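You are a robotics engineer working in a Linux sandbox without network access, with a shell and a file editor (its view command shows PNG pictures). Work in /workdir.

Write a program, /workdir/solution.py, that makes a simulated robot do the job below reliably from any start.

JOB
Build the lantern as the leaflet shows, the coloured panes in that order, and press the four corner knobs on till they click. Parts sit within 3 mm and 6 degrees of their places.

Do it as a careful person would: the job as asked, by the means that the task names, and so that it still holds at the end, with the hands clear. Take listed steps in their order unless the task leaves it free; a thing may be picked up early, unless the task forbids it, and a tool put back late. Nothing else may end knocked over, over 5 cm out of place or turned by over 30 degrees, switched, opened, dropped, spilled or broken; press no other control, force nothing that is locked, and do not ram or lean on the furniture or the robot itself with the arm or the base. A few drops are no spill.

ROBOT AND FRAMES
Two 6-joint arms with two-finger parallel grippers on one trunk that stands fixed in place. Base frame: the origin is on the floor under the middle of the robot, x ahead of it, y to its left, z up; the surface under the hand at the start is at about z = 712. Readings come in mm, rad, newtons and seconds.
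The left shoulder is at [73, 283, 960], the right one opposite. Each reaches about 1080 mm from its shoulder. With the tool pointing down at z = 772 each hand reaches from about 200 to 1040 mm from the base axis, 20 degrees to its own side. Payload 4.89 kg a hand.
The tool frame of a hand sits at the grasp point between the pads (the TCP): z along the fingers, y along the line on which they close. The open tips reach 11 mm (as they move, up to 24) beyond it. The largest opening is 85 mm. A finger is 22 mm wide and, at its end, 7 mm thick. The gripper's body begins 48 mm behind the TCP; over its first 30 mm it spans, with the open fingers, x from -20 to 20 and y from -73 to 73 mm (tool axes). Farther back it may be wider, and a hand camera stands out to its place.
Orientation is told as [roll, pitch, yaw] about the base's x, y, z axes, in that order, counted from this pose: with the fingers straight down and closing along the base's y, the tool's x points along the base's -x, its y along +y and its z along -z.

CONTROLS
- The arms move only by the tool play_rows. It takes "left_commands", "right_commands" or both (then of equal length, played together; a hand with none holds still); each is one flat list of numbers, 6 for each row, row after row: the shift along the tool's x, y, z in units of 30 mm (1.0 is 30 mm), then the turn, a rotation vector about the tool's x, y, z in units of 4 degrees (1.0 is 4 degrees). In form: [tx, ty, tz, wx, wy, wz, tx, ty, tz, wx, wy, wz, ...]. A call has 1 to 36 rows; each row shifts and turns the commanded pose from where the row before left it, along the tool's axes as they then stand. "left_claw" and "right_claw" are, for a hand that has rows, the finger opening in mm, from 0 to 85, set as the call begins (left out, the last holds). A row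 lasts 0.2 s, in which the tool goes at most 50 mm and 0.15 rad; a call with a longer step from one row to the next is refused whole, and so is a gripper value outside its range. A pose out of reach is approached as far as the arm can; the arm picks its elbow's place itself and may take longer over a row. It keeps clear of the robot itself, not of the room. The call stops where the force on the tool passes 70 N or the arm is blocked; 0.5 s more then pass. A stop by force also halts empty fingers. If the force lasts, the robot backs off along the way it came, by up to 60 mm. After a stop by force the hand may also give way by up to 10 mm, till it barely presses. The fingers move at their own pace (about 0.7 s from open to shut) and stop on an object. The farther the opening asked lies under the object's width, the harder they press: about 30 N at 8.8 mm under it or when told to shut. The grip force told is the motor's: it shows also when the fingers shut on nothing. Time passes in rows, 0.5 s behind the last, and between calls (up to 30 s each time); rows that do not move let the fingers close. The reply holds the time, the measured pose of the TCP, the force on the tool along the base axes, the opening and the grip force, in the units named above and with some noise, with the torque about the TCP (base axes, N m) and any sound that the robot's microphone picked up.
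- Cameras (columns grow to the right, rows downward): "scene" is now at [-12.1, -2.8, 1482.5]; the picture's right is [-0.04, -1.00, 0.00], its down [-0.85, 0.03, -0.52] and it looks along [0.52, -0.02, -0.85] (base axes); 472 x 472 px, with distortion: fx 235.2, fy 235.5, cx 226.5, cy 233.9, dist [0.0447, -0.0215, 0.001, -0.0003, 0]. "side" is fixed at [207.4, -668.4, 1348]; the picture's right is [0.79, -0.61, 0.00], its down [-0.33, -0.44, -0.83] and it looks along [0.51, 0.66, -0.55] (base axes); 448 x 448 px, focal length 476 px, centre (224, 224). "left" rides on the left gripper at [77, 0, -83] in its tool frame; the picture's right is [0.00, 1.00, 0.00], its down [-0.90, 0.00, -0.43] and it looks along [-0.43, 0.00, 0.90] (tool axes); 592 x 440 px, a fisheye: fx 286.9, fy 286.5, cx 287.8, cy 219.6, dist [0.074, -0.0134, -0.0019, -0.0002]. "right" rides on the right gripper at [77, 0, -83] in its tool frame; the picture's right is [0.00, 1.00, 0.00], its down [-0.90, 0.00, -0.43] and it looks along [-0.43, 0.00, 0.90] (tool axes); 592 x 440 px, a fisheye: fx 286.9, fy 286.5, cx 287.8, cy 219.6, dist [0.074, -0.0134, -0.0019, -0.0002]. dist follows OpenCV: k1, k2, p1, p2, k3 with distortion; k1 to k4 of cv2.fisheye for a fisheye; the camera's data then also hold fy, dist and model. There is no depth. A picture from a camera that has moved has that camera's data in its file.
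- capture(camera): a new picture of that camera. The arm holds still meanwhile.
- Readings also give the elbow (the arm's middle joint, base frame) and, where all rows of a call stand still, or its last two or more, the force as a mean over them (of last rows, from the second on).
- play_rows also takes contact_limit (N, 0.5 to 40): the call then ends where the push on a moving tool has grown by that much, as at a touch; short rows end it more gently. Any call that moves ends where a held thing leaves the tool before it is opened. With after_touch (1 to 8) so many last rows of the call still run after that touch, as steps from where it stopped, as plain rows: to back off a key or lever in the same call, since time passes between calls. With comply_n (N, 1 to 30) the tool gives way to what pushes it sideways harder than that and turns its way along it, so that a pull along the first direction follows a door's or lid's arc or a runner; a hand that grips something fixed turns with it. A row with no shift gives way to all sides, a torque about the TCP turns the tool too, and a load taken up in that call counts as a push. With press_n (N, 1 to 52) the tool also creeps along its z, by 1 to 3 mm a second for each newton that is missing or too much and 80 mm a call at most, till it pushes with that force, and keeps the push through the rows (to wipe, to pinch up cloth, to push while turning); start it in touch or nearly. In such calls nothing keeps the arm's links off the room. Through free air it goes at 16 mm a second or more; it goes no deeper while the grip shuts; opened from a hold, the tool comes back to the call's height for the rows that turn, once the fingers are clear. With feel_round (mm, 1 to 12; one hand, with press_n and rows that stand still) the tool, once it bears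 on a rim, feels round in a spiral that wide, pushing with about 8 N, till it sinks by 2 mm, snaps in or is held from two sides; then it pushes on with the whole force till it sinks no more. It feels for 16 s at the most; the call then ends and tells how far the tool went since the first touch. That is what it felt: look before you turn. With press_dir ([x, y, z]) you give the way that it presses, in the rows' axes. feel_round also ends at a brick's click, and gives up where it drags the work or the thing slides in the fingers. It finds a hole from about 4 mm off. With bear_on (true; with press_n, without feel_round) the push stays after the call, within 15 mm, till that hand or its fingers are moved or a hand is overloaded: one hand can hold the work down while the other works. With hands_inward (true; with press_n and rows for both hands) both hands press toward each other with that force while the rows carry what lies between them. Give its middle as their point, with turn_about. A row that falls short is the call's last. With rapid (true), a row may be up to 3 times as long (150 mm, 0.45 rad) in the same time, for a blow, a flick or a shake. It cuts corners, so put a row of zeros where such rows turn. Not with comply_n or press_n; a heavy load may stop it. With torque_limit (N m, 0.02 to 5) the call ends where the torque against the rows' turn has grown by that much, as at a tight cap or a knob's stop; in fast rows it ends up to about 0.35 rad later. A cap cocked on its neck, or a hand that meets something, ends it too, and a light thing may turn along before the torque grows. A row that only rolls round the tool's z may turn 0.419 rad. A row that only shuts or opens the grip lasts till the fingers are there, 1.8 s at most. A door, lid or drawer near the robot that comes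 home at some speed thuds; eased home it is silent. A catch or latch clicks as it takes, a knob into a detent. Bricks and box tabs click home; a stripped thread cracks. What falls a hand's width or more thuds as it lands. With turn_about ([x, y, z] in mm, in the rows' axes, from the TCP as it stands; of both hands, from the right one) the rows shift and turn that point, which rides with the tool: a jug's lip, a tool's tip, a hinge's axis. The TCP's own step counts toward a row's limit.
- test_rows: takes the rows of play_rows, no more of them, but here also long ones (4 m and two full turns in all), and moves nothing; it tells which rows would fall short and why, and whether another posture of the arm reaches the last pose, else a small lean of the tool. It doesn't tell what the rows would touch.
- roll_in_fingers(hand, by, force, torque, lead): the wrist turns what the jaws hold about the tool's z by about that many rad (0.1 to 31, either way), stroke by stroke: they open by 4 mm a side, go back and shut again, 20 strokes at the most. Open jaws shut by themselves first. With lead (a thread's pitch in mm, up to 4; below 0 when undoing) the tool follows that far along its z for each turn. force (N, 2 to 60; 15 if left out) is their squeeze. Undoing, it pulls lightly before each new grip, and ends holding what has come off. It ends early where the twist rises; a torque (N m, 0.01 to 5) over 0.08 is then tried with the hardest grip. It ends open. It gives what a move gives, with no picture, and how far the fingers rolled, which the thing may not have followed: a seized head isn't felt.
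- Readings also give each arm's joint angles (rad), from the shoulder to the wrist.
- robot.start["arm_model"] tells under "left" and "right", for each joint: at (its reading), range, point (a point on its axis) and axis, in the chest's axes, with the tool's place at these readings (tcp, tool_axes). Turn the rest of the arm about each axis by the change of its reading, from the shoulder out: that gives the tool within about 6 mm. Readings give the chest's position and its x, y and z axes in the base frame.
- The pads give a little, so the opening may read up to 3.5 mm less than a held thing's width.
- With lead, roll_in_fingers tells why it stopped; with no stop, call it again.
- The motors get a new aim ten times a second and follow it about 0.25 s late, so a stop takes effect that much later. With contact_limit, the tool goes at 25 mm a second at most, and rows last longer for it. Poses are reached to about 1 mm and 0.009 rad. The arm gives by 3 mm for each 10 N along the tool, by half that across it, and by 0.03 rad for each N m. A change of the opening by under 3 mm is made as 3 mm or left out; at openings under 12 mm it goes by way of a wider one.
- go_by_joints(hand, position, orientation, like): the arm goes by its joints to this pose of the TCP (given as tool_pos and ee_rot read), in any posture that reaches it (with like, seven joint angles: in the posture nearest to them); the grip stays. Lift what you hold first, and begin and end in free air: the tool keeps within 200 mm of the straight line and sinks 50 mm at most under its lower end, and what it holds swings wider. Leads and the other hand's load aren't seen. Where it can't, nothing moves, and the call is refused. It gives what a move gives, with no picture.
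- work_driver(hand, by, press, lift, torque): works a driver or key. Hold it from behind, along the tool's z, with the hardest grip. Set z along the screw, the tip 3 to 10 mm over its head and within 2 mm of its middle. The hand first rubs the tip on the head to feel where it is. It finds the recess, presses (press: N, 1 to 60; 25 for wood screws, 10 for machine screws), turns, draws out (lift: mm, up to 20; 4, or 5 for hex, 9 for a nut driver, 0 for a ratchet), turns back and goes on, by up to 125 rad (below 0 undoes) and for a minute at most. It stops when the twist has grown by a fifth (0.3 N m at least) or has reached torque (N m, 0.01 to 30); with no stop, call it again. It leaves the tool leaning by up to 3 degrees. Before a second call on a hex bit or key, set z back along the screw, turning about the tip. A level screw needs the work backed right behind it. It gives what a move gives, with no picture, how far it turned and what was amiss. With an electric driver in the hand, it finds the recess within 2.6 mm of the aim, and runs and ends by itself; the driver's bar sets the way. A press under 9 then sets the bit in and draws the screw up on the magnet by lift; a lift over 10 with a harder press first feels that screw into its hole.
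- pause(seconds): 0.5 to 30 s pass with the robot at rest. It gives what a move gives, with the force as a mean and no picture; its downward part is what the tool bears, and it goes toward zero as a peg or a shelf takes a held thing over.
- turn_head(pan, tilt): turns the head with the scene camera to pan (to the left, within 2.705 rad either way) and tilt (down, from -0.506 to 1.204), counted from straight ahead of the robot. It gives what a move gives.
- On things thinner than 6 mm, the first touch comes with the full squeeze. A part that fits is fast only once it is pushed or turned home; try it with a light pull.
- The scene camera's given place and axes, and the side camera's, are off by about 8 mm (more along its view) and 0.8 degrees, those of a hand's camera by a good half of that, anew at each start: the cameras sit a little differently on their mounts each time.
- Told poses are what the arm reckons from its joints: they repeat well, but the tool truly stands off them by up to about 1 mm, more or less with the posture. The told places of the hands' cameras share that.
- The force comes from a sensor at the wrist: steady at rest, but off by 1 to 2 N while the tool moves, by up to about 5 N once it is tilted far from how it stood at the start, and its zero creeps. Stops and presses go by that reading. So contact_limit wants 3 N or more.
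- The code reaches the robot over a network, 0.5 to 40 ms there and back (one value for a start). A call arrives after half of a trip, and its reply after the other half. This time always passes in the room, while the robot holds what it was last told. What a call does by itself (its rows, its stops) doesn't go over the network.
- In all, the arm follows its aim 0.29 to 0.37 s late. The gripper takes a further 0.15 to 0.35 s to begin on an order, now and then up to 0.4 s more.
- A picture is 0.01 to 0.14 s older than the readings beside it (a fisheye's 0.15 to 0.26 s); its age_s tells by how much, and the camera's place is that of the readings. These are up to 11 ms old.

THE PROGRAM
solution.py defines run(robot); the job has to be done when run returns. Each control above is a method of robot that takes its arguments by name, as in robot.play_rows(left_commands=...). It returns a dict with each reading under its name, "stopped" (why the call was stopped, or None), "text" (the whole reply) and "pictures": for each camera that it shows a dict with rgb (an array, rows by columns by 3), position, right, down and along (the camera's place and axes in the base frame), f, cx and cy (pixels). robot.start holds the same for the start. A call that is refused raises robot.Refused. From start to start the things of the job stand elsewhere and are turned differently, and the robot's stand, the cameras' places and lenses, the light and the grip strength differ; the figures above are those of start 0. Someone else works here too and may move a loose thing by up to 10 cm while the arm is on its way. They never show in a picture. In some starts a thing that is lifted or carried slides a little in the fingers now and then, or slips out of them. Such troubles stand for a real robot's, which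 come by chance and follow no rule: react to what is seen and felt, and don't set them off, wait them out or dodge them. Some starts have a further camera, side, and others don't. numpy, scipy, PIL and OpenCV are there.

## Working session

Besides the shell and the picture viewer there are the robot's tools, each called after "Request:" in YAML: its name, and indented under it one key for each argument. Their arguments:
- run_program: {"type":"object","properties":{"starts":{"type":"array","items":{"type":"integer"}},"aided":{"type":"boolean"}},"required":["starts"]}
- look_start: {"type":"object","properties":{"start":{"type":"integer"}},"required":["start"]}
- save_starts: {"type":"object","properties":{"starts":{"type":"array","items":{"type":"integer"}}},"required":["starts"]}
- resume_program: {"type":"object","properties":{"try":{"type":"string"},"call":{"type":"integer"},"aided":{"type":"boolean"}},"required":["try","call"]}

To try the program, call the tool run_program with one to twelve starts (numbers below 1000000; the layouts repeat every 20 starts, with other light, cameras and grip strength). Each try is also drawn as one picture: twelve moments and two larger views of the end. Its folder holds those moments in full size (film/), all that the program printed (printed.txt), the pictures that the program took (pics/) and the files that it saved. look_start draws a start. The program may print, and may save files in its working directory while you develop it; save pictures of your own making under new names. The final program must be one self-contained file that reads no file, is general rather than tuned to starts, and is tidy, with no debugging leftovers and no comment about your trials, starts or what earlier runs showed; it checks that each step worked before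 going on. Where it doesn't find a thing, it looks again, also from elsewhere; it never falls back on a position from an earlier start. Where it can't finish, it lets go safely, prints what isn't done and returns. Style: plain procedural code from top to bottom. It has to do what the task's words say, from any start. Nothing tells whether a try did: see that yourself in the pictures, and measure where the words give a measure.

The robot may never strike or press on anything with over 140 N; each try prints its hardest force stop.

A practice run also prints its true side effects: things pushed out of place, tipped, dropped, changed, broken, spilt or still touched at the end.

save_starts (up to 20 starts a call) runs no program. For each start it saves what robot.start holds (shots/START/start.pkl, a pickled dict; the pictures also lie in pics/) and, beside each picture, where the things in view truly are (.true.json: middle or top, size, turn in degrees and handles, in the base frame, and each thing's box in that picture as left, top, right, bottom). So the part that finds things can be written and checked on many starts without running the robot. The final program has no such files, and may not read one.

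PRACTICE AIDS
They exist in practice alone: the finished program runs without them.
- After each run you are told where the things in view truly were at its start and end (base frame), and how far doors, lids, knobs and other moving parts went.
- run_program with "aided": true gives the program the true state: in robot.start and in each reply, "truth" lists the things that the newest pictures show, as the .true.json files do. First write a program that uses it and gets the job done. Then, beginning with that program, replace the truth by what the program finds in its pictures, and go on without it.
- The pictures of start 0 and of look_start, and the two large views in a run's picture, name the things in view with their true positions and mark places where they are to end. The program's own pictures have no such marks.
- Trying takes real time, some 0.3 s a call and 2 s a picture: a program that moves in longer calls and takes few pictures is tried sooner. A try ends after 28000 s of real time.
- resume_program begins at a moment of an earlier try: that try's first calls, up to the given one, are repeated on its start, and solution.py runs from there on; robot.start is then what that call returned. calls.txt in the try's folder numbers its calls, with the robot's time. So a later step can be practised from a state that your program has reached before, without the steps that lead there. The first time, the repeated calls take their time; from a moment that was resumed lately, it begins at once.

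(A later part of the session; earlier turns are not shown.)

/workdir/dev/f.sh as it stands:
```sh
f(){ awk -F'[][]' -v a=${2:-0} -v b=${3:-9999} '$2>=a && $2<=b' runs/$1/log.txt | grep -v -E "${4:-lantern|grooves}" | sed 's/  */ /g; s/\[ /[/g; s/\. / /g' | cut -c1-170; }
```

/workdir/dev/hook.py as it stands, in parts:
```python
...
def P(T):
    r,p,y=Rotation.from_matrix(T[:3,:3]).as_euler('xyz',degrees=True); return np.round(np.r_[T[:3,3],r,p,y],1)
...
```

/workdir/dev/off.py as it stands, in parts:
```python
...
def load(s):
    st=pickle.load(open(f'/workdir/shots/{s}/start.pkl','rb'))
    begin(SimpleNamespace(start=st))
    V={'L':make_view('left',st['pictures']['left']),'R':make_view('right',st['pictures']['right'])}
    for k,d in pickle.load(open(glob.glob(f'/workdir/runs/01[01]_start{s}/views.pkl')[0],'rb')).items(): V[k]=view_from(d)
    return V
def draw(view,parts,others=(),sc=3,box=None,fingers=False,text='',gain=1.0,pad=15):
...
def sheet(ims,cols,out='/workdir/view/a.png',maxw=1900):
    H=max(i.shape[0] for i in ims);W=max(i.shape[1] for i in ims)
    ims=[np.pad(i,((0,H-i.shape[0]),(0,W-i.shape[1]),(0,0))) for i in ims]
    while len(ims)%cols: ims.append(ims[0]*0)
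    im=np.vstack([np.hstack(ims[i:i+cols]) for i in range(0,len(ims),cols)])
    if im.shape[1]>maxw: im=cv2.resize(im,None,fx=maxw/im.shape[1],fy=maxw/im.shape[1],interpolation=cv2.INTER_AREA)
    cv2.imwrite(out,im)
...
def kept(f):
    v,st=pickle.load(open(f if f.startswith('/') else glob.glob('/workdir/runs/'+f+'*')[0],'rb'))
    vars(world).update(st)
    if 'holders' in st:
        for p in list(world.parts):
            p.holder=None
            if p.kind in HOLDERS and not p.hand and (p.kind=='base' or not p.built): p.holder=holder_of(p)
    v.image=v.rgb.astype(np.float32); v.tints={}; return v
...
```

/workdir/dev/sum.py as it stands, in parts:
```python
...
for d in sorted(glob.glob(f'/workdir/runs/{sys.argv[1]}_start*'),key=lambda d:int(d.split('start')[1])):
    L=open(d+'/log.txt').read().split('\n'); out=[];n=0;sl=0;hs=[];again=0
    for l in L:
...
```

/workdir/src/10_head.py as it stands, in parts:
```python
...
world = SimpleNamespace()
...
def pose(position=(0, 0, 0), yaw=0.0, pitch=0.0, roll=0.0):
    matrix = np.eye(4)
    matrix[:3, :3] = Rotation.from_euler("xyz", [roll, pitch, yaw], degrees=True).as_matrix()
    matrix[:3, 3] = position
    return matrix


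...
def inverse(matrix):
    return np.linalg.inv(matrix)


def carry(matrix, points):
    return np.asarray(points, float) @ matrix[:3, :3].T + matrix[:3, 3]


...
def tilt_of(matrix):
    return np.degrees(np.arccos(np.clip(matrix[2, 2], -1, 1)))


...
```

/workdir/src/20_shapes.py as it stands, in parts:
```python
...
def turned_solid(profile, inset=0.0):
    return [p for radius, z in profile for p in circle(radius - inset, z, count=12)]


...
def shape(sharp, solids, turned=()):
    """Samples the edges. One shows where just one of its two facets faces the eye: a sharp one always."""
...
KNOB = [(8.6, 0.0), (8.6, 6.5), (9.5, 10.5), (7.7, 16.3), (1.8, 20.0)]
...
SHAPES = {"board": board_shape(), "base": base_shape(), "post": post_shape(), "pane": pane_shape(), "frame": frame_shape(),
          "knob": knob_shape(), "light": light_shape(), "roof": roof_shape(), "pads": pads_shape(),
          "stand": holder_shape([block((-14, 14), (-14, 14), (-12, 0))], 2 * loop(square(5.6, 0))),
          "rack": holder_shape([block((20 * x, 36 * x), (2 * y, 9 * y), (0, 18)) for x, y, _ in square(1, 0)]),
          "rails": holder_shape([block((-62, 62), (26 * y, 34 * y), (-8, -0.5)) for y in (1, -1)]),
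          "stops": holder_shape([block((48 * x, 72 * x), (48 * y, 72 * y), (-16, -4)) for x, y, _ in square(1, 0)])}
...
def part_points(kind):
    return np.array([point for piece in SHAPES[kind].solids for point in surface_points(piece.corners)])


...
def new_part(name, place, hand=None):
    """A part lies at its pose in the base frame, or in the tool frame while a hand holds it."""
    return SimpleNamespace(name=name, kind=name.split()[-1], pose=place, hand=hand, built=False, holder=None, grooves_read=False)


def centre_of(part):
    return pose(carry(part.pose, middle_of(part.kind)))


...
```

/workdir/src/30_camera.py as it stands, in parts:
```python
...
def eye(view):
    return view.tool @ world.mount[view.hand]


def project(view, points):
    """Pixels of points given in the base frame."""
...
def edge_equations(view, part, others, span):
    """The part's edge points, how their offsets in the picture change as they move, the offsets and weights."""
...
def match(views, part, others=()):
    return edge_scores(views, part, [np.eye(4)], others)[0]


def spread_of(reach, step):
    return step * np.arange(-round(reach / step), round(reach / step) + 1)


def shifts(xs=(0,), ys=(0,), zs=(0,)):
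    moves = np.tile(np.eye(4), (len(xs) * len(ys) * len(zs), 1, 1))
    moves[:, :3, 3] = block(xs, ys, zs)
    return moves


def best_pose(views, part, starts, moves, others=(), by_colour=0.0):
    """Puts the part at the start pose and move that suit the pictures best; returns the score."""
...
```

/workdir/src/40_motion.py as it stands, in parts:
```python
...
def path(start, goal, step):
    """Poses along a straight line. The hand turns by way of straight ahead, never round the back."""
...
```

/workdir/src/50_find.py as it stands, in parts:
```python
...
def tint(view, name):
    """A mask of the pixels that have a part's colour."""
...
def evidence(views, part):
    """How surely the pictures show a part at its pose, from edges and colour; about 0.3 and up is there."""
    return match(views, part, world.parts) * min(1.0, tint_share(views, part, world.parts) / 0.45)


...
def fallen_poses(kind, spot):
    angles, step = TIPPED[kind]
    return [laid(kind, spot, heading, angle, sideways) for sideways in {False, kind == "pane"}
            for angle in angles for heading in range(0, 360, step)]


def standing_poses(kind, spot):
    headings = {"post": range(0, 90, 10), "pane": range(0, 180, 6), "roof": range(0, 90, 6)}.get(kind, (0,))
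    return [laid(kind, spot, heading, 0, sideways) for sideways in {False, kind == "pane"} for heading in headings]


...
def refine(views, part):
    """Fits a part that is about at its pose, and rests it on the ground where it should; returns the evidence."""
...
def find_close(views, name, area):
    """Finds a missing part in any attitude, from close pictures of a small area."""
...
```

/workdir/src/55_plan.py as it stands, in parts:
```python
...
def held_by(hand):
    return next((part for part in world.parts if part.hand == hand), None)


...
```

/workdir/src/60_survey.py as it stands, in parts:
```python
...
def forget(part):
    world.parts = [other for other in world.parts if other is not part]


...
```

```bash
cd /workdir; . dev/f.sh; f 021_start24 622 995 "lantern|grooves|stray|probe|seated|tilt" | grep -v found | head -100; ls runs/021_start24/k6[2-8]*
```

```text
[623] held knob 0.62 [0.62, 0.4] [-0.39 0.01 -0.63 -0.04 -0.24 0 ]
[625] held knob 0.43 [0.43, 0.23] [-0.49 -0.03 -6.5 -0.08 -0.27 -0 ]
[652] held knob 0.69 [0.69, 0.45] [-0.56 -0.01 -0.36 -0.19 -0.44 -0 ]
[654] held knob 0.45 [0.45, 0.22] [-0.64 -0.08 -6.16 -0.26 -0.51 -0 ]
[681] held knob 0.68 [0.68, 0.45] [-0.72 -0.01 -0.34 -0.43 -0.7 -0 ]
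[683] held knob 0.44 [0.44, 0.24] [-0.74 -0.11 -6.12 -0.46 -0.74 -0 ]
[709] held knob 0.62 [0.62, 0.4] [-0.78 -0.02 -0.39 -0.8 -0.81 -0 ]
[711] down [-0.29 0.01 0.24] [0.2 1.3 0.6] 0.53
[713] AGAIN knob
[721] TRUE knob [547.0, 204.0, 728.0] 109.0 0 EST [547.38 203.19 728.05]
[721] take knob left 0.0 [547.4 203.2 744.9 0 0 -26.4] -> [556.1 -3 861.2 0 -0.1 -45.3]
[724] loose knob 0.74 [547.3 203.4 717.9 -0.1 -0 33.2] 0.1
[727] loose knob 0.7 [547.3 203.6 717.9 -0.2 -0.1 35.4] 0.26
[730] gripped 18.9 36.7 [-0.36 0.34 0.31] 0.26 0.57
[733] DROPPED knob [547.5 191.4 854.4 0.5 -0.4 34.1] B [603.5 -50.8]
[734] !! None {'heard': 'thud'}
[735] LOST knob 0.0
[737] AGAIN knob
[743] TRUE knob [572.0, 235.0, 727.0] 145.0 81 EST [572.27 234.14 726.53]
[743] relay knob [439.8 99.6 733.5 0 86 0 ]
[743] take knob right 17.0 [572.3 234.1 743.4 -0 -0 -14 ] -> [449.8 99.6 751.1 0.1 -0 110 ]
[747] loose knob 0.76 [576.7 243.4 726.5 0 85.9 -116.5] 85.88
[750] loose knob 0.72 [577.2 243.1 726.6 0 85.8 -118.3] 85.81
[753] gripped 22.0 36.8 [0.52 1.28 0.04] -0.15 0.25
[755] AGAIN knob
[764] TRUE knob [572.0, 234.0, 727.0] 145.0 81 EST [572.01 233.77 726.36]
[764] relay knob [439.8 99.6 733.5 0 86 0 ]
[764] take knob right 17.0 [572 233.8 743.2 -0 -0 -13.3] -> [449.8 99.6 751.1 0.2 -0.1 110 ]
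[768] loose knob 0.78 [578.2 242.2 726.4 0 85.7 -123.4] 85.74
[771] loose knob 0.74 [578.1 242.2 726.4 0 85.7 -121.8] 85.66
[775] gripped 21.6 37.0 [0.22 1.14 -0.1 ] 0.22 0.29
[780] held knob 0.49 [0.49, 0.23] [0.11 -0.19 0.09 0.04 0 -0 ]
[782] down [0.21 0.6 -7.12] [0.6 1.3 0.4] 86.27
[784] AGAIN knob
[793] TRUE knob [449.0, 100.0, 727.0] -88.0 81 EST [445.13 99.2 726.8 ]
[793] take knob right 10.7 [435.9 97.7 744.2 0 -45 9.4] -> [491.2 -375.4 745.6 0 40.9 -0 ]
[799] loose knob 0.66 [454.6 100.9 726.7 -0 85.9 -169.2] 85.93
[802] loose knob 0.63 [454.2 100.9 727 -0 86 -169.5] 85.97
[805] gripped 17.6 36.7 [1.44 2.91 1.18] 1.15 0.48
[810] !! stopped in row 4 (right hand): the held thing left the tool; the commanded pose is now the measured one {}
[810] MISS right [0.96 1.09 0.3 -0.29 0.46 -0.52] stopped in row 4 (right hand): the held thing left the tool; the commanded pose is now the measured one
[810] down [-2.26 1.22 20.94] [-0.8 1.2 0.9] 0.72
[812] AGAIN knob
[818] TRUE knob [474.0, -374.0, 728.0] -67.0 180 EST [474.18 -374.31 728.01]
[818] relay knob [439.8 99.6 733.5 0.6 86 0.6]
[818] take knob right 12.8 [481.2 -366.8 743.9 0 50 47 ] -> [434 99.6 744.7 0.1 -39.2 -0 ]
[821] loose knob 0.83 [474 -374 738 -180 4.8 -138.6] 175.22
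[824] loose knob 0.79 [474.1 -374 738 -180 4.7 -146.7] 175.25
[828] gripped 18.5 36.7 [-0.89 1.7 2.06] -0.71 0.83
[834] held knob 0.69 [0.69, 0.44] [-0.52 0.47 1.09 0.28 -0.04 0.01]
[836] down [-0.01 0.58 -1.52] [0.9 3.1 1.3] 86.52
[838] AGAIN knob
[847] TRUE knob [447.0, 98.0, 727.0] -95.0 81 EST [442.44 97.28 726.68]
[847] take knob left 10.5 [433.1 98 744.1 0 -45 -4.5] -> [489.2 166.3 745.6 -0 41 -30 ]
[850] loose knob 0.53 [451.8 97.3 726.6 -0 86 171.8] 85.99
[853] loose knob 0.58 [451.5 97.2 726.8 -0 86 171.5] 86.0
[857] gripped 16.0 36.6 [0.01 -0.09 2.09] 1.71 1.53
[859] AGAIN knob
[866] TRUE knob [447.0, 98.0, 727.0] -95.0 81 EST [444.65 98.63 726.77]
[866] take knob left 10.3 [435.8 101.6 744.2 0 -45 -18.6] -> [489.2 166.3 745.6 -0 41 -30 ]
[869] loose knob 0.56 [452.1 96.5 726.5 0 86 166.8] 86.02
[872] loose knob 0.59 [451.8 96.5 726.8 0 86 167.4] 86.03
[876] gripped 17.6 36.7 [0.32 -0.34 1.26] 0.38 0.68
[881] held knob 0.86 [0.86, 0.62] [0.58 -0.19 1.26 0.02 0.01 0 ]
[883] down [0.82 -0.08 -1.84] [-0.2 0.7 0.5] 0.84
[885] AGAIN knob
[892] TRUE knob [473.0, 175.0, 728.0] -140.0 151 EST [472.94 174.93 727.04]
[892] relay knob [439.8 99.6 733.5 0 86 0 ]
[892] take knob left 7.3 [478.9 174 745.3 0 35 -9.4] -> [435.8 99.6 747.5 0 -29.7 -0 ]
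[895] loose knob 0.83 [467.7 175.6 736.1 -180 29.4 169.5] 150.63
[898] loose knob 0.81 [467.6 175.9 735.9 180 29.5 168 ] 150.49
[902] gripped 18.9 36.9 [0.12 1.17 0.34] -0.56 -0.17
[907] held knob 0.73 [0.73, 0.48] [-0.71 0.16 -0.43 0.2 0.34 0.01]
[909] down [0.52 0.42 -2.1 ] [0.3 -0.4 1 ] 85.28
[911] AGAIN knob
[918] TRUE knob [450.0, 102.0, 727.0] -87.0 81 EST [445.55 101.03 727.17]
[918] take knob left 10.7 [436.2 100.2 744.6 -0 -45 5 ] -> [489.2 166.3 745.6 -0 41 -30 ]
[921] loose knob 0.54 [454.8 102.1 726.6 0 86 -174.5] 86.03
[924] loose knob 0.57 [454.3 102 726.9 -0 86.1 -177 ] 86.06
[927] gripped 17.9 36.9 [0.44 -0.34 0.49] 0.11 0.51
[932] held knob 0.85 [0.85, 0.59] [0.31 -0.03 0.98 -0 0.04 -0 ]
[934] down [0.82 0.21 -1.45] [0.6 1 0.3] 0.85
[936] AGAIN knob
[943] TRUE knob [474.0, 177.0, 728.0] -141.0 151 EST [473.7 176.21 727.08]
[943] relay knob [439.8 99.6 733.5 0.2 86 0.2]
[943] take knob left 7.1 [478.4 172.4 745.3 0 35 -39 ] -> [435.8 99.6 747.4 0 -29.9 -0 ]
[946] loose knob 0.83 [469.6 179.4 736.1 180 29.1 145.8] 150.86
[949] loose knob 0.82 [469.5 179.5 735.9 180 29.4 143.7] 150.62
[953] gripped 18.9 37.3 [0.08 0.58 -0.12] 0.34 0.32
[958] held knob 0.71 [0.71, 0.46] [0.28 0.21 0.43 0.27 0.12 0.01]
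[960] down [0.74 0.49 -3.44] [0.3 -0.6 1.1] 85.19
[962] AGAIN knob
[969] TRUE knob [454.0, 100.0, 727.0] -100.0 108 EST [454.21 99.56 727.14]
[969] take knob left 10.6 [463.6 99.4 744.4 -0 45 -1.2] -> [460 183.1 746.8 -0 -43.9 -30 ]
[972] loose knob 0.64 [443.8 99.6 729.9 180 73.1 177.8] 106.92
[975] loose knob 0.61 [444 100 729.8 -180 73 175.2] 106.99
[979] gripped 18.5 36.0 [0.32 1.01 0.23] 0.14 0.38
[984] held knob 0.67 [0.67, 0.55] [0.29 -0.03 0.85 -0.11 -0.05 0 ]
[986] down [1.71 0.67 -4.36] [0.4 -0.8 1.3] 17.77
[988] AGAIN knob
runs/021_start24/k623_knob_a.pkl
runs/021_start24/k625_knob_a.pkl
runs/021_start24/k652_knob_a.pkl
runs/021_start24/k654_knob_a.pkl
runs/021_start24/k681_knob_a.pkl
runs/021_start24/k683_knob_a.pkl
```

```bash
cd /workdir; cat > /tmp/g5.py <<'E'
exec(open('/workdir/dev/off.py').read())
ims=[]
for n in ('k560','k562','k592','k594','k623','k625','k652','k654'):
    v=kept('021_start24/'+n); p=held_by(v.hand)
    c=project(v,carry(v.tool@p.pose,(0,0,10))[None])[0]
    ims.append(draw(v,[p],box=[*(c-55),*(c+55)],sc=4,text=n,gain=1.3))
sheet(ims,4)
E
timeout 100 python3 /tmp/g5.py
```

```text
(no output)
```

View /workdir/view/a.png

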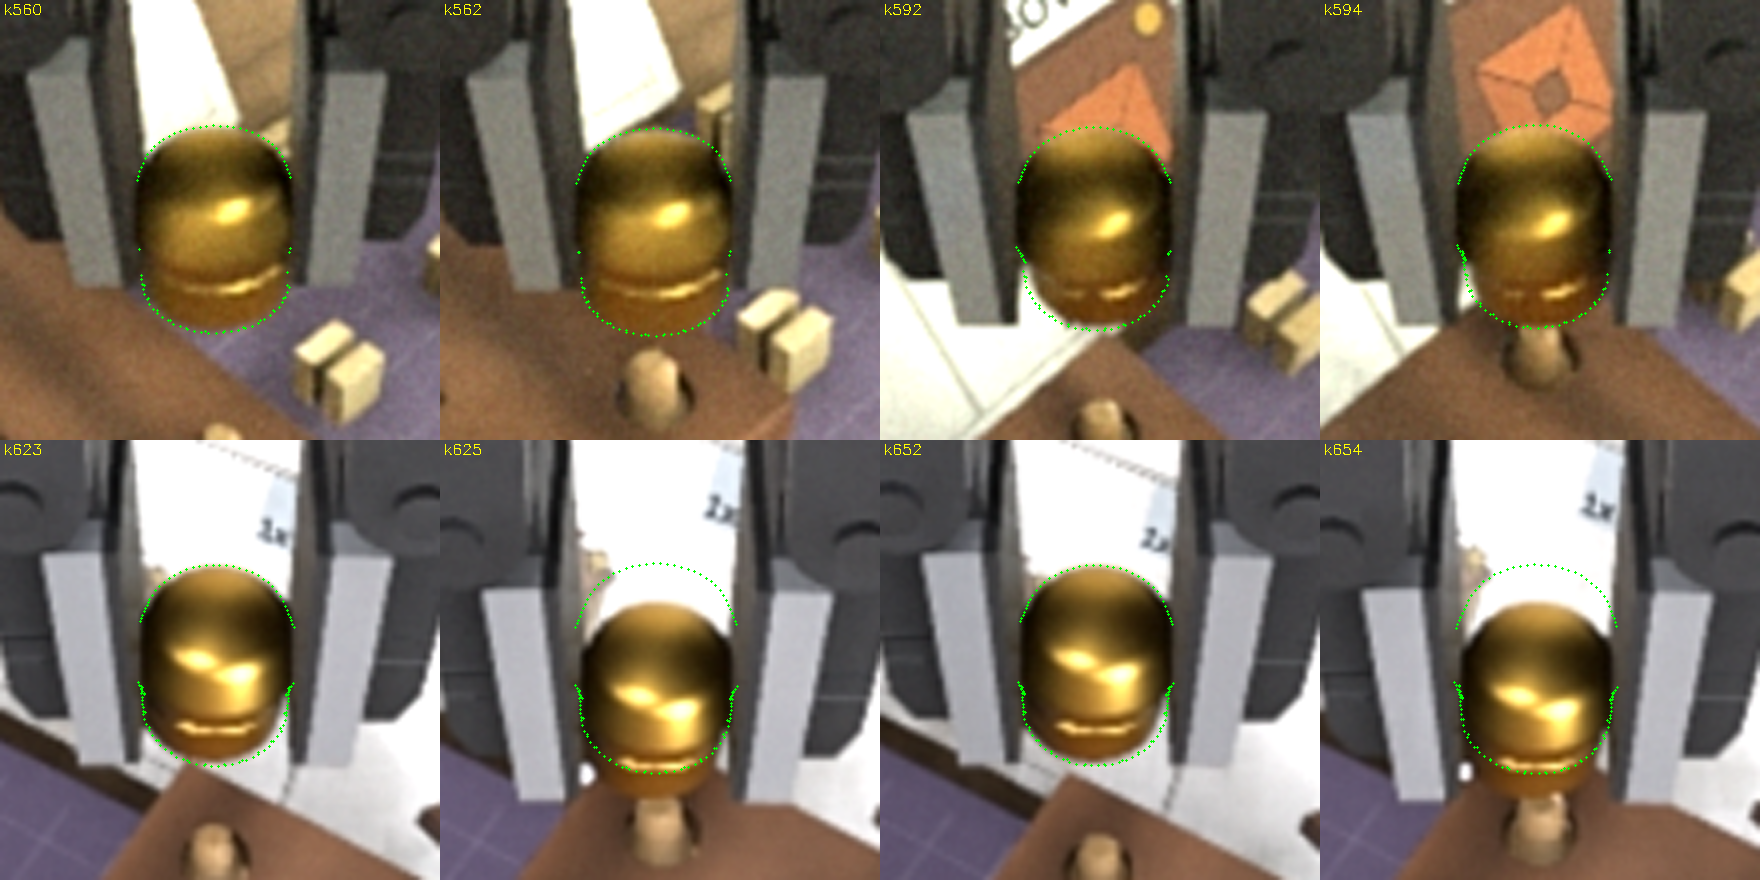

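```bash
cd /workdir; ls runs/021_start24/ | grep -E "k(79|84|85|86|91|92)"; cat dev/o18.py; cat > /tmp/g6.py <<'E'
exec(open('/workdir/dev/off.py').read())
ims=[]
for n in ('k847_knob_i0','k847_knob_i1','k847_knob_i2','k850','k853','k743_knob_i0','k743_knob_i1','k743_knob_i2','k747','k750'):
    v=kept('021_start24/'+n)
    c=project(v,np.array([[447,98,727.]] if n[1]=='8' else [[572,235,727.]]))[0]
    ims.append(draw(v,[],box=[*(c-30),*(c+30)],sc=6,text=n,gain=1.2))
sheet(ims,5)
E
timeout 100 python3 /tmp/g6.py
```

```text
k793_knob_i0.pkl
k793_knob_i1.pkl
k793_knob_i2.pkl
k799_knob_h.pkl
k847_knob_i0.pkl
k847_knob_i1.pkl
k847_knob_i2.pkl
k850_knob_h.pkl
k853_knob_g.pkl
k866_knob_i0.pkl
k866_knob_i1.pkl
k866_knob_i2.pkl
k869_knob_h.pkl
k918_knob_i0.pkl
k918_knob_i1.pkl
k918_knob_i2.pkl
k921_knob_h.pkl
k924_knob_g.pkl
exec(open('/workdir/dev/off.py').read()); loud()
import warnings; warnings.simplefilter('ignore')
def inspections(run,name,a,b):
    for f in sorted(glob.glob(f'/workdir/runs/{run}/k*_{name.replace(" ","_")}_i0.pkl')):
        if a<=int(os.path.basename(f)[1:4])<=b: yield sorted(glob.glob(f[:-5]+'*'))
def redo(fs,name):
    vs=[kept(f) for f in fs]
    # the spot looked at: where the view rays meet
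    A=np.zeros((3,3));b=np.zeros(3)
    for v in vs:
        d=v.tool[:3,:3]@(-np.sin(np.radians(24)),0,np.cos(np.radians(24))); M=np.eye(3)-np.outer(d,d); A+=M; b+=M@eye(v)[:3,3]
    spot=np.linalg.solve(A,b)
    n=len(world.parts); t=time.time(); find_close(vs,name,(pose(spot),np.array([130,130]))); print(fs[0][14:],spot,round(time.time()-t),len(world.parts)-n)
    return vs,(world.parts[-1] if len(world.parts)>n else None),spot
if __name__=='__main__':
  ims=[]
  for run,name,a,b in (('020_start5','green pane',335,342),('020_start2','green pane',328,356),('020_start7','green pane',189,200),('020_start13','post',47,80)):
    for fs in inspections(run,name,a,b):
        vs,p,spot=redo(fs,name)
        for v in vs:
            c=project(v,spot); ims.append(draw(v,[p] if p else [],world.parts,sc=1,box=[c[0]-150,c[1]-150,c[0]+150,c[1]+130],text=fs[0][23:35]))
  sheet(ims,6)
```

View /workdir/view/a.png

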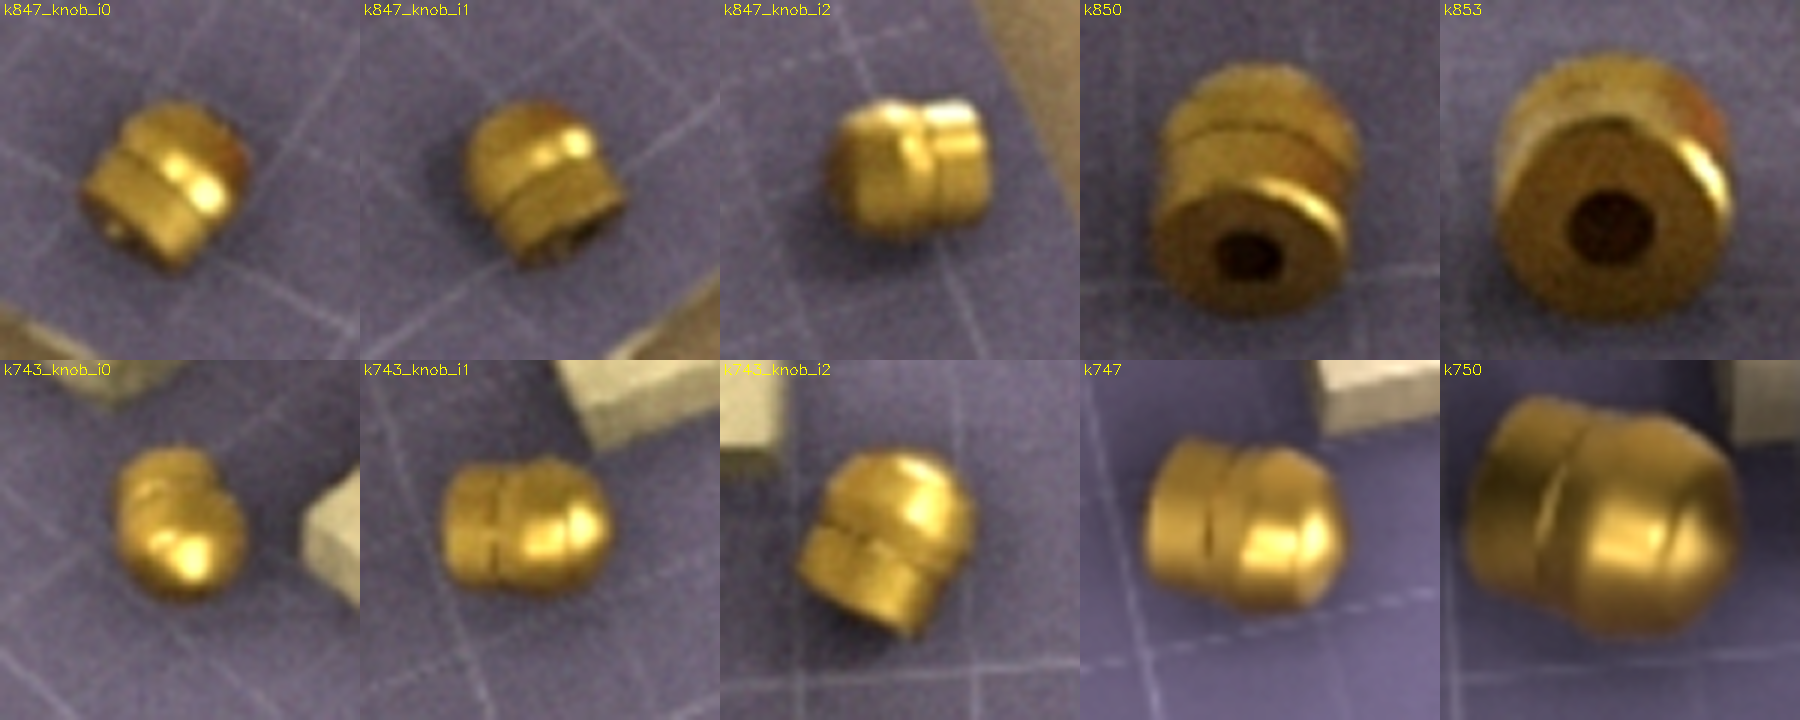

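```bash
cd /workdir; cat > dev/o19.py <<'E'
__name__='x'
exec(open('/workdir/dev/o18.py').read())
import re
def note(*a): pass
def cases(name,runs='0[12][0-9]*'):
    for d in sorted(glob.glob('/workdir/runs/'+runs)):
        if not os.path.exists(d+'/log.txt'): continue
        for l in open(d+'/log.txt'):
            m=re.match(r'\[(\d+)\] TRUE ([a-z ]+) \[(.*?)\] (\S+) (\S+) EST',l)
            if m and m.group(2).endswith(name):
                fs=sorted(glob.glob(f"{d}/k{int(m.group(1)):03d}_{m.group(2).replace(' ','_')}_i?.pkl"))
                if len(fs)>1: yield fs,m.group(2),np.array(eval(m.group(3))),float(m.group(4)),float(m.group(5))
def again(fs,name):
    vs=[kept(f) for f in fs]
    A=np.zeros((3,3));b=np.zeros(3)
    for v in vs:
        d=v.tool[:3,:3]@(-np.sin(np.radians(24)),0,np.cos(np.radians(24))); M=np.eye(3)-np.outer(d,d); A+=M; b+=M@eye(v)[:3,3]
    spot=np.linalg.solve(A,b)
    n=len(world.parts); find_close(vs,name,(pose(spot),np.array([130,130])))
    return vs,world.parts[n:]
def table(name,runs='0[12][0-9]*',onlybad=False):
    bad=0;n=0;T=time.time()
    for fs,nm,c,yaw,tilt in cases(name,runs):
        vs,ps=again(fs,nm); n+=1
        if not ps: print(fs[0][14:-12],'NONE',tilt); bad+=1; continue
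        p=min(ps,key=lambda p:np.linalg.norm(centre_of(p)[:3,3]-c)); e=np.linalg.norm(centre_of(p)[:3,3]-c)
        t=tilt_of(p.pose); b=e>2.2 or (abs(t-tilt)>8 and nm.split()[-1] not in('pane','frame')); bad+=b
        if b or not onlybad: print(fs[0][14:-12],'true',tilt,'est',round(t),'err',round(e,1),'ev',round(evidence(vs,p),2),'BAD'*int(b))
    print(name,'bad',bad,'of',n,round((time.time()-T)/max(n,1),1),'s each')
E
cat > /tmp/g7.py <<'E'
exec(open('/workdir/dev/o19.py').read())
table('knob')
E
timeout 550 python3 -u /tmp/g7.py
```

```text
021_start24/k496 true 0.0 est 0 err 0.4 ev 0.6 
021_start24/k506 true 0.0 est 0 err 0.3 ev 0.57 
021_start24/k516 true 0.0 est 0 err 0.6 ev 0.6 
021_start24/k526 true 0.0 est 0 err 0.4 ev 0.59 
021_start24/k536 true 0.0 est 0 err 0.2 ev 0.53 
021_start24/k546 true 0.0 est 0 err 0.2 ev 0.53 
021_start24/k721 true 0.0 est 0 err 0.9 ev 0.72 
021_start24/k743 true 81.0 est 86 err 1.0 ev 0.74 
021_start24/k764 true 81.0 est 86 err 0.7 ev 0.65 
021_start24/k793 true 81.0 est 86 err 4.0 ev 0.53 BAD
021_start24/k818 true 180.0 est 175 err 0.6 ev 0.8 
021_start24/k847 true 81.0 est 86 err 4.8 ev 0.55 BAD
021_start24/k866 true 81.0 est 86 err 4.0 ev 0.54 BAD
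021_start24/k892 true 151.0 est 151 err 1.0 ev 0.83 
021_start24/k918 true 81.0 est 86 err 4.8 ev 0.52 BAD
021_start24/k943 true 151.0 est 151 err 1.2 ev 0.82 
021_start24/k969 true 108.0 est 107 err 0.5 ev 0.64 
021_start24/k995 true 0.0 est 0 err 0.8 ev 0.7 
021_start29/k957 true 0.0 est 0 err 1.1 ev 0.58 
021_start37/k926 true 151.0 est 151 err 1.5 ev 0.82 
021_start37/k953 true 151.0 est 151 err 1.5 ev 0.81 
021_start37/k979 true 85.0 est 86 err 3.6 ev 0.61 BAD
021_start37/k1005 true 180.0 est 176 err 1.3 ev 0.78 
021_start37/k1030 true 81.0 est 86 err 4.0 ev 0.57 BAD
021_start37/k1056 true 180.0 est 176 err 1.6 ev 0.78 
021_start37/k1082 true 108.0 est 107 err 1.1 ev 0.66 
021_start37/k1108 true 0.0 est 0 err 1.0 ev 0.78 
knob bad 6 of 27 6.2 s each
```

```bash
cd /workdir; cat > /tmp/g8.py <<'E'
exec(open('/workdir/dev/o19.py').read())
ims=[]
for fs,nm,c,yaw,tilt in cases('knob'):
    if not any(k in fs[0] for k in('k847','k979','k743')): continue
    vs,ps=again(fs,nm); p=ps[0]; forget(p); old=p.pose
    res=[]
    mv=shifts(spread_of(7,1),spread_of(7,1))
    for st in fallen_poses('knob',centre_of(p)[:3,3])+standing_poses('knob',centre_of(p)[:3,3]):
        s=best_pose(vs,p,[st],inverse(st)@mv@st,world.parts); res.append((s,p.pose))
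    res.sort(key=lambda r:-r[0])
    print(fs[0][14:],c,P(old))
    out=[]
    for s,ps_ in res[:12]:
        p.pose=ps_; e=refine(vs,p); out.append((e,p.pose)); print('  ',round(s,2),round(e,2),round(tilt_of(p.pose)),round(np.degrees(np.arctan2(p.pose[1,2],p.pose[0,2]))),centre_of(p)[:3,3]-c)
    for ps_ in (old,max(out,key=lambda r:r[0])[1]):
        p.pose=ps_
        for v in vs:
            cc=project(v,c[None])[0]; ims.append(draw(v,[p],box=[*(cc-25),*(cc+25)],sc=6,gain=1.2))
sheet(ims,6)
E
timeout 550 python3 -u /tmp/g8.py
```

```text
021_start24/k743_knob_i0.pkl [572. 235. 727.] [ 577.19  242.68  725.94    0.01   85.92 -120.6 ]
   0.74 0.73 86 -118 [ 0.02 -0.9  -0.2 ]
   0.68 0.7 86 -130 [ 0.04 -0.99 -0.13]
   0.61 0.7 86 -114 [ 0.06 -0.78 -0.2 ]
   0.54 0.53 86 -146 [ 0.24 -0.71  0.02]
   0.54 0.55 0 108 [1.54 0.36 1.36]
   0.54 0.54 107 -129 [ 0.84 -0.32 -0.7 ]
   0.5 0.47 107 -117 [ 0.33 -0.45 -0.28]
   0.49 0.49 107 -142 [ 0.76 -0.43 -0.67]
   0.48 0.48 107 -108 [ 0.64  0.16 -0.32]
   0.47 0.49 107 60 [1.1  1.49 1.22]
   0.46 0.5 86 -99 [ 0.46  0.17 -0.46]
   0.46 0.41 107 161 [-0.82  0.94 -0.09]
021_start24/k847_knob_i0.pkl [447.  98. 727.] [452.14  96.35 726.03  -0.03  85.94 173.57]
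   0.56 0.49 86 167 [-4.61  1.15  0.13]
   0.55 0.56 86 -10 [-0.49 -0.51 -0.25]
   0.54 0.53 86 -178 [-3.77 -0.84 -0.13]
   0.54 0.52 86 155 [-3.98  0.31 -0.31]
   0.54 0.56 86 -1 [-0.19 -0.48 -0.28]
   0.51 0.48 86 139 [-2.37  1.47 -0.06]
   0.46 0.5 86 -173 [-3.68 -0.78 -0.48]
   0.46 0.46 107 -179 [-3.28 -0.67 -0.67]
   0.45 0.46 86 133 [-2.34  2.17 -0.33]
   0.45 0.44 107 170 [-2.59  0.78 -0.19]
   0.44 0.48 86 -20 [-0.76 -0.53  0.  ]
   0.44 0.45 86 -159 [-3.62 -0.5  -0.43]
021_start37/k979_knob_i0.pkl [501. 105. 727.] [507.25 103.09 725.92  -0.    86.05 169.74]
   0.6 0.61 86 170 [-3.56 -0.15 -0.33]
   0.6 0.61 86 -13 [-0.08 -0.86 -0.53]
   0.58 0.6 86 171 [-3.45 -0.46 -0.29]
   0.57 0.6 86 163 [-3.79 -0.38 -0.01]
   0.54 0.54 0 -130 [-2.01 -1.26  0.81]
   0.54 0.55 86 145 [-3.16  1.51 -0.09]
   0.53 0.52 86 0 [ 0.23 -0.19 -0.21]
   0.5 0.58 86 -17 [-0.55 -1.06  0.  ]
   0.5 0.51 86 -170 [-3.55 -0.85 -0.19]
   0.48 0.49 107 169 [-2.45 -0.62 -0.3 ]
   0.48 0.47 86 131 [-2.72  2.02  0.24]
   0.47 0.49 107 -177 [-2.17 -0.59 -0.79]
```

View /workdir/view/a.png

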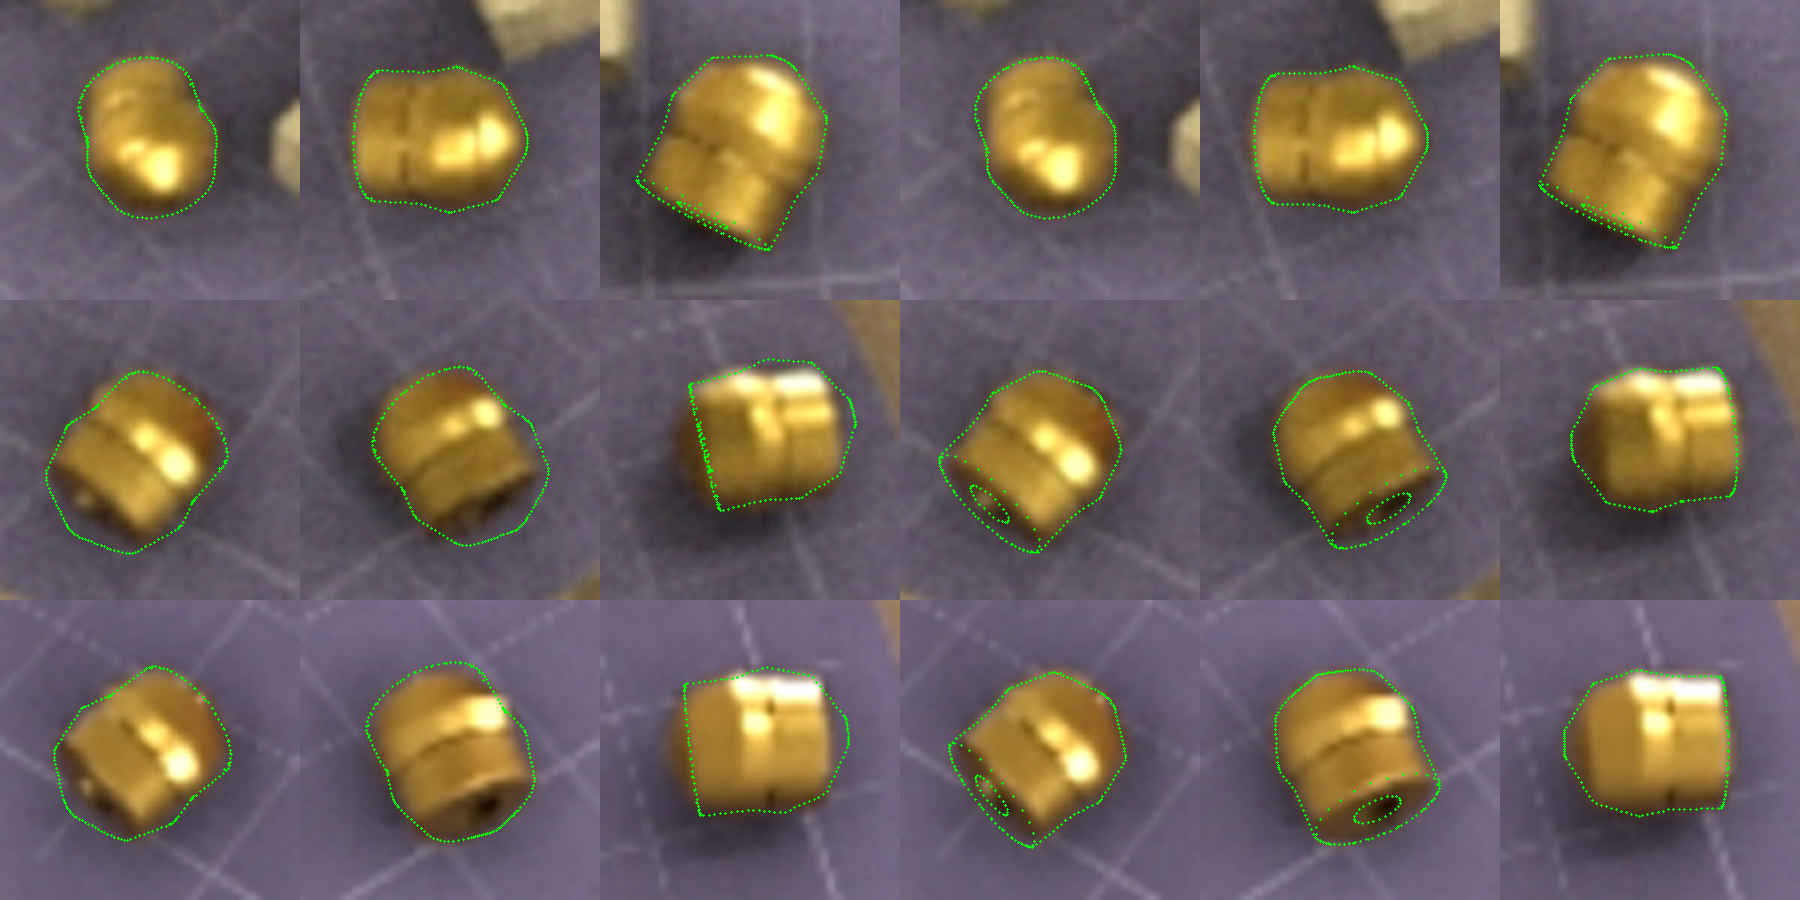

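```bash
cd /workdir; cat > /tmp/g9.py <<'E'
exec(open('/workdir/dev/o19.py').read())
data=[]
for fs,nm,c,yaw,tilt in cases('knob'):
    vs=[kept(f) for f in fs]; p=new_part('knob',pose(c))
    res=[]
    mv=shifts(spread_of(7,1),spread_of(7,1))
    for st in fallen_poses('knob',c)+standing_poses('knob',c):
        s=best_pose(vs,p,[st],inverse(st)@mv@st,world.parts); res.append((s,p.pose))
    res.sort(key=lambda r:-r[0]); out=[]
    for s,ps_ in res[:25]:
        p.pose=ps_; e=refine(vs,p); out.append(p.pose)
    data.append((fs,c,tilt,out))
pickle.dump(data,open('/tmp/knobs.pkl','wb'))
E
timeout 550 python3 -u /tmp/g9.py
cat > /tmp/g10.py <<'E'
exec(open('/workdir/dev/o19.py').read())
data=pickle.load(open('/tmp/knobs.pkl','rb'))
full=SHAPES['knob']; bare=shape([], [turned_solid(KNOB[:2], 0.2), turned_solid(KNOB[1:], 0.2)], [KNOB])
def A(vs,p): return evidence(vs,p)
def B(vs,p):
    SHAPES['knob']=bare; e=evidence(vs,p); SHAPES['knob']=full; return e
def sharp(vs,p,sh=bare):
    SHAPES['knob']=sh; w=np.concatenate([edge_equations(v,p,world.parts,2.5)[3] for v in vs]); SHAPES['knob']=full; return w.mean()
def sharpfull(vs,p): return sharp(vs,p,full)
def sil(vs,p):
    t=0
    for v in vs:
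        px=project(v,carry(p.pose,part_points('knob')))
        m=np.zeros(v.rgb.shape[:2],np.uint8); cv2.fillConvexPoly(m,cv2.convexHull((px*16).astype(np.int32)),1,shift=4)
        big=cv2.dilate(m,np.ones((9,9),np.uint8)); k=tint(v,'knob')*big
        t+=(k*m).sum()/max(1,np.maximum(k,m).sum())
    return t/len(vs)
for fs,c,tilt,out in data:
    vs=[kept(f) for f in fs]; p=new_part('knob',pose(c)); rows=[];good=[]
    for ps in out:
        p.pose=ps; good.append(np.linalg.norm(centre_of(p)[:3,3]-c)<1.9 and abs(tilt_of(ps)-tilt)<8); rows.append([f(vs,p) for f in (A,B,sharp,sharpfull,sil)])
    rows=np.array(rows); good=np.array(good)
    print(fs[0][18:-12],int(tilt),rows[good].max(0) if good.any() else None,rows[good].max(0)-rows[~good].max(0) if good.any() else None)
E
timeout 550 python3 -u /tmp/g10.py
```

```text
start24/k496 0 [0.6  0.62 0.4  0.41 0.87] [0.16 0.15 0.13 0.08 0.06]
start24/k506 0 [0.56 0.59 0.4  0.4  0.89] [0.11 0.15 0.17 0.14 0.08]
start24/k516 0 [0.59 0.61 0.42 0.42 0.89] [0.17 0.14 0.11 0.12 0.06]
start24/k526 0 [0.58 0.6  0.39 0.39 0.89] [0.17 0.16 0.08 0.11 0.07]
start24/k536 0 [0.53 0.55 0.39 0.38 0.88] [0.12 0.11 0.11 0.13 0.07]
start24/k546 0 [0.53 0.56 0.41 0.4  0.89] [0.15 0.17 0.15 0.1  0.06]
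start24/k721 0 [0.72 0.72 0.4  0.42 0.6 ] [0.22 0.15 0.09 0.12 0.02]
start24/k743 81 [0.73 0.76 0.38 0.33 0.7 ] [ 0.18  0.08  0.04 -0.02 -0.02]
start24/k764 81 [0.64 0.7  0.38 0.33 0.69] [ 0.14  0.03  0.03 -0.01 -0.02]
start24/k793 81 [0.62 0.7  0.34 0.26 0.65] [ 0.09  0.09  0.06 -0.03 -0.06]Traceback (most recent call last):
  File "/tmp/g10.py", line 23, in <module>
    print(fs[0][18:-12],int(tilt),rows[good].max(0) if good.any() else None,rows[good].max(0)-rows[~good].max(0) if good.any() else None)
                                                                                              ~~~~~~~~~~~~~~~^^^
    return umr_maximum(a, axis, None, out, keepdims, initial, where)
ValueError: zero-size array to reduction operation maximum which has no identity
```

```bash
cd /workdir; python3 - <<'E'
s=open('/tmp/g10.py').read()
s=s.replace("rows[good].max(0)-rows[~good].max(0) if good.any() else None","rows[good].max(0)-rows[~good].max(0) if good.any() and not good.all() else None")
s=s.replace("def sharpfull(vs,p): return sharp(vs,p,full)","""def sharpfull(vs,p):
    hs=[]
    for v in vs:
        tint(v,'knob'); h=copy.copy(v); h.image=np.ascontiguousarray(np.dstack([v.hues[...,1]*80]*3)); h.flow=None; hs.append(h)
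    SHAPES['knob']=bare; e=match(hs,p,world.parts); SHAPES['knob']=full; return e
import copy""")
open('/tmp/g10.py','w').write(s)
E
timeout 550 python3 -u /tmp/g10.py | tail -21
```

```text
start24/k721 0 [0.72 0.72 0.4  0.88 0.6 ] [0.22 0.15 0.09 0.19 0.02]
start24/k743 81 [0.73 0.76 0.38 0.88 0.7 ] [ 0.18  0.08  0.04  0.07 -0.02]
start24/k764 81 [0.64 0.7  0.38 0.87 0.69] [ 0.14  0.03  0.03  0.04 -0.02]
start24/k793 81 [0.62 0.7  0.34 0.84 0.65] [ 0.09  0.09  0.06  0.08 -0.06]
start24/k818 180 [0.8  0.73 0.38 0.86 0.61] None
start24/k847 81 [0.56 0.69 0.35 0.8  0.64] [ 0.02  0.13  0.06  0.07 -0.05]
start24/k866 81 [0.63 0.71 0.33 0.83 0.65] [ 0.07  0.14  0.07  0.1  -0.01]
start24/k892 151 [0.83 0.74 0.34 0.86 0.51] [ 0.02 -0.01  0.09  0.08 -0.  ]
start24/k918 81 [0.6  0.69 0.34 0.84 0.66] [ 0.1   0.13  0.05  0.09 -0.05]
start24/k943 151 [0.82 0.73 0.36 0.88 0.67] [0.06 0.09 0.1  0.12 0.02]
start24/k969 108 [0.64 0.64 0.36 0.87 0.64] [ 0.03  0.03 -0.04  0.05 -0.01]
start24/k995 0 [0.7  0.7  0.34 0.87 0.6 ] [ 0.21  0.14  0.05  0.16 -0.02]
start29/k957 0 [0.58 0.6  0.37 0.74 0.88] [0.16 0.15 0.08 0.19 0.08]
start37/k926 151 [0.83 0.77 0.32 0.9  0.72] [0.03 0.12 0.05 0.07 0.01]
start37/k953 151 [0.82 0.78 0.39 0.89 0.66] [0.05 0.07 0.09 0.07 0.  ]
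start37/k979 85 [0.61 0.74 0.34 0.85 0.64] [ 0.    0.06  0.06  0.05 -0.03]
start37/k1005 180 [0.78 0.72 0.35 0.86 0.61] None
start37/k1030 81 [0.64 0.76 0.35 0.87 0.67] [ 0.07  0.15  0.06  0.13 -0.02]
start37/k1056 180 [0.77 0.69 0.49 0.86 0.62] None
start37/k1082 108 [0.65 0.69 0.34 0.87 0.64] [ 0.1   0.05 -0.01  0.05 -0.01]
start37/k1108 0 [0.77 0.77 0.42 0.89 0.6 ] [ 0.26  0.19  0.09  0.21 -0.01]
```

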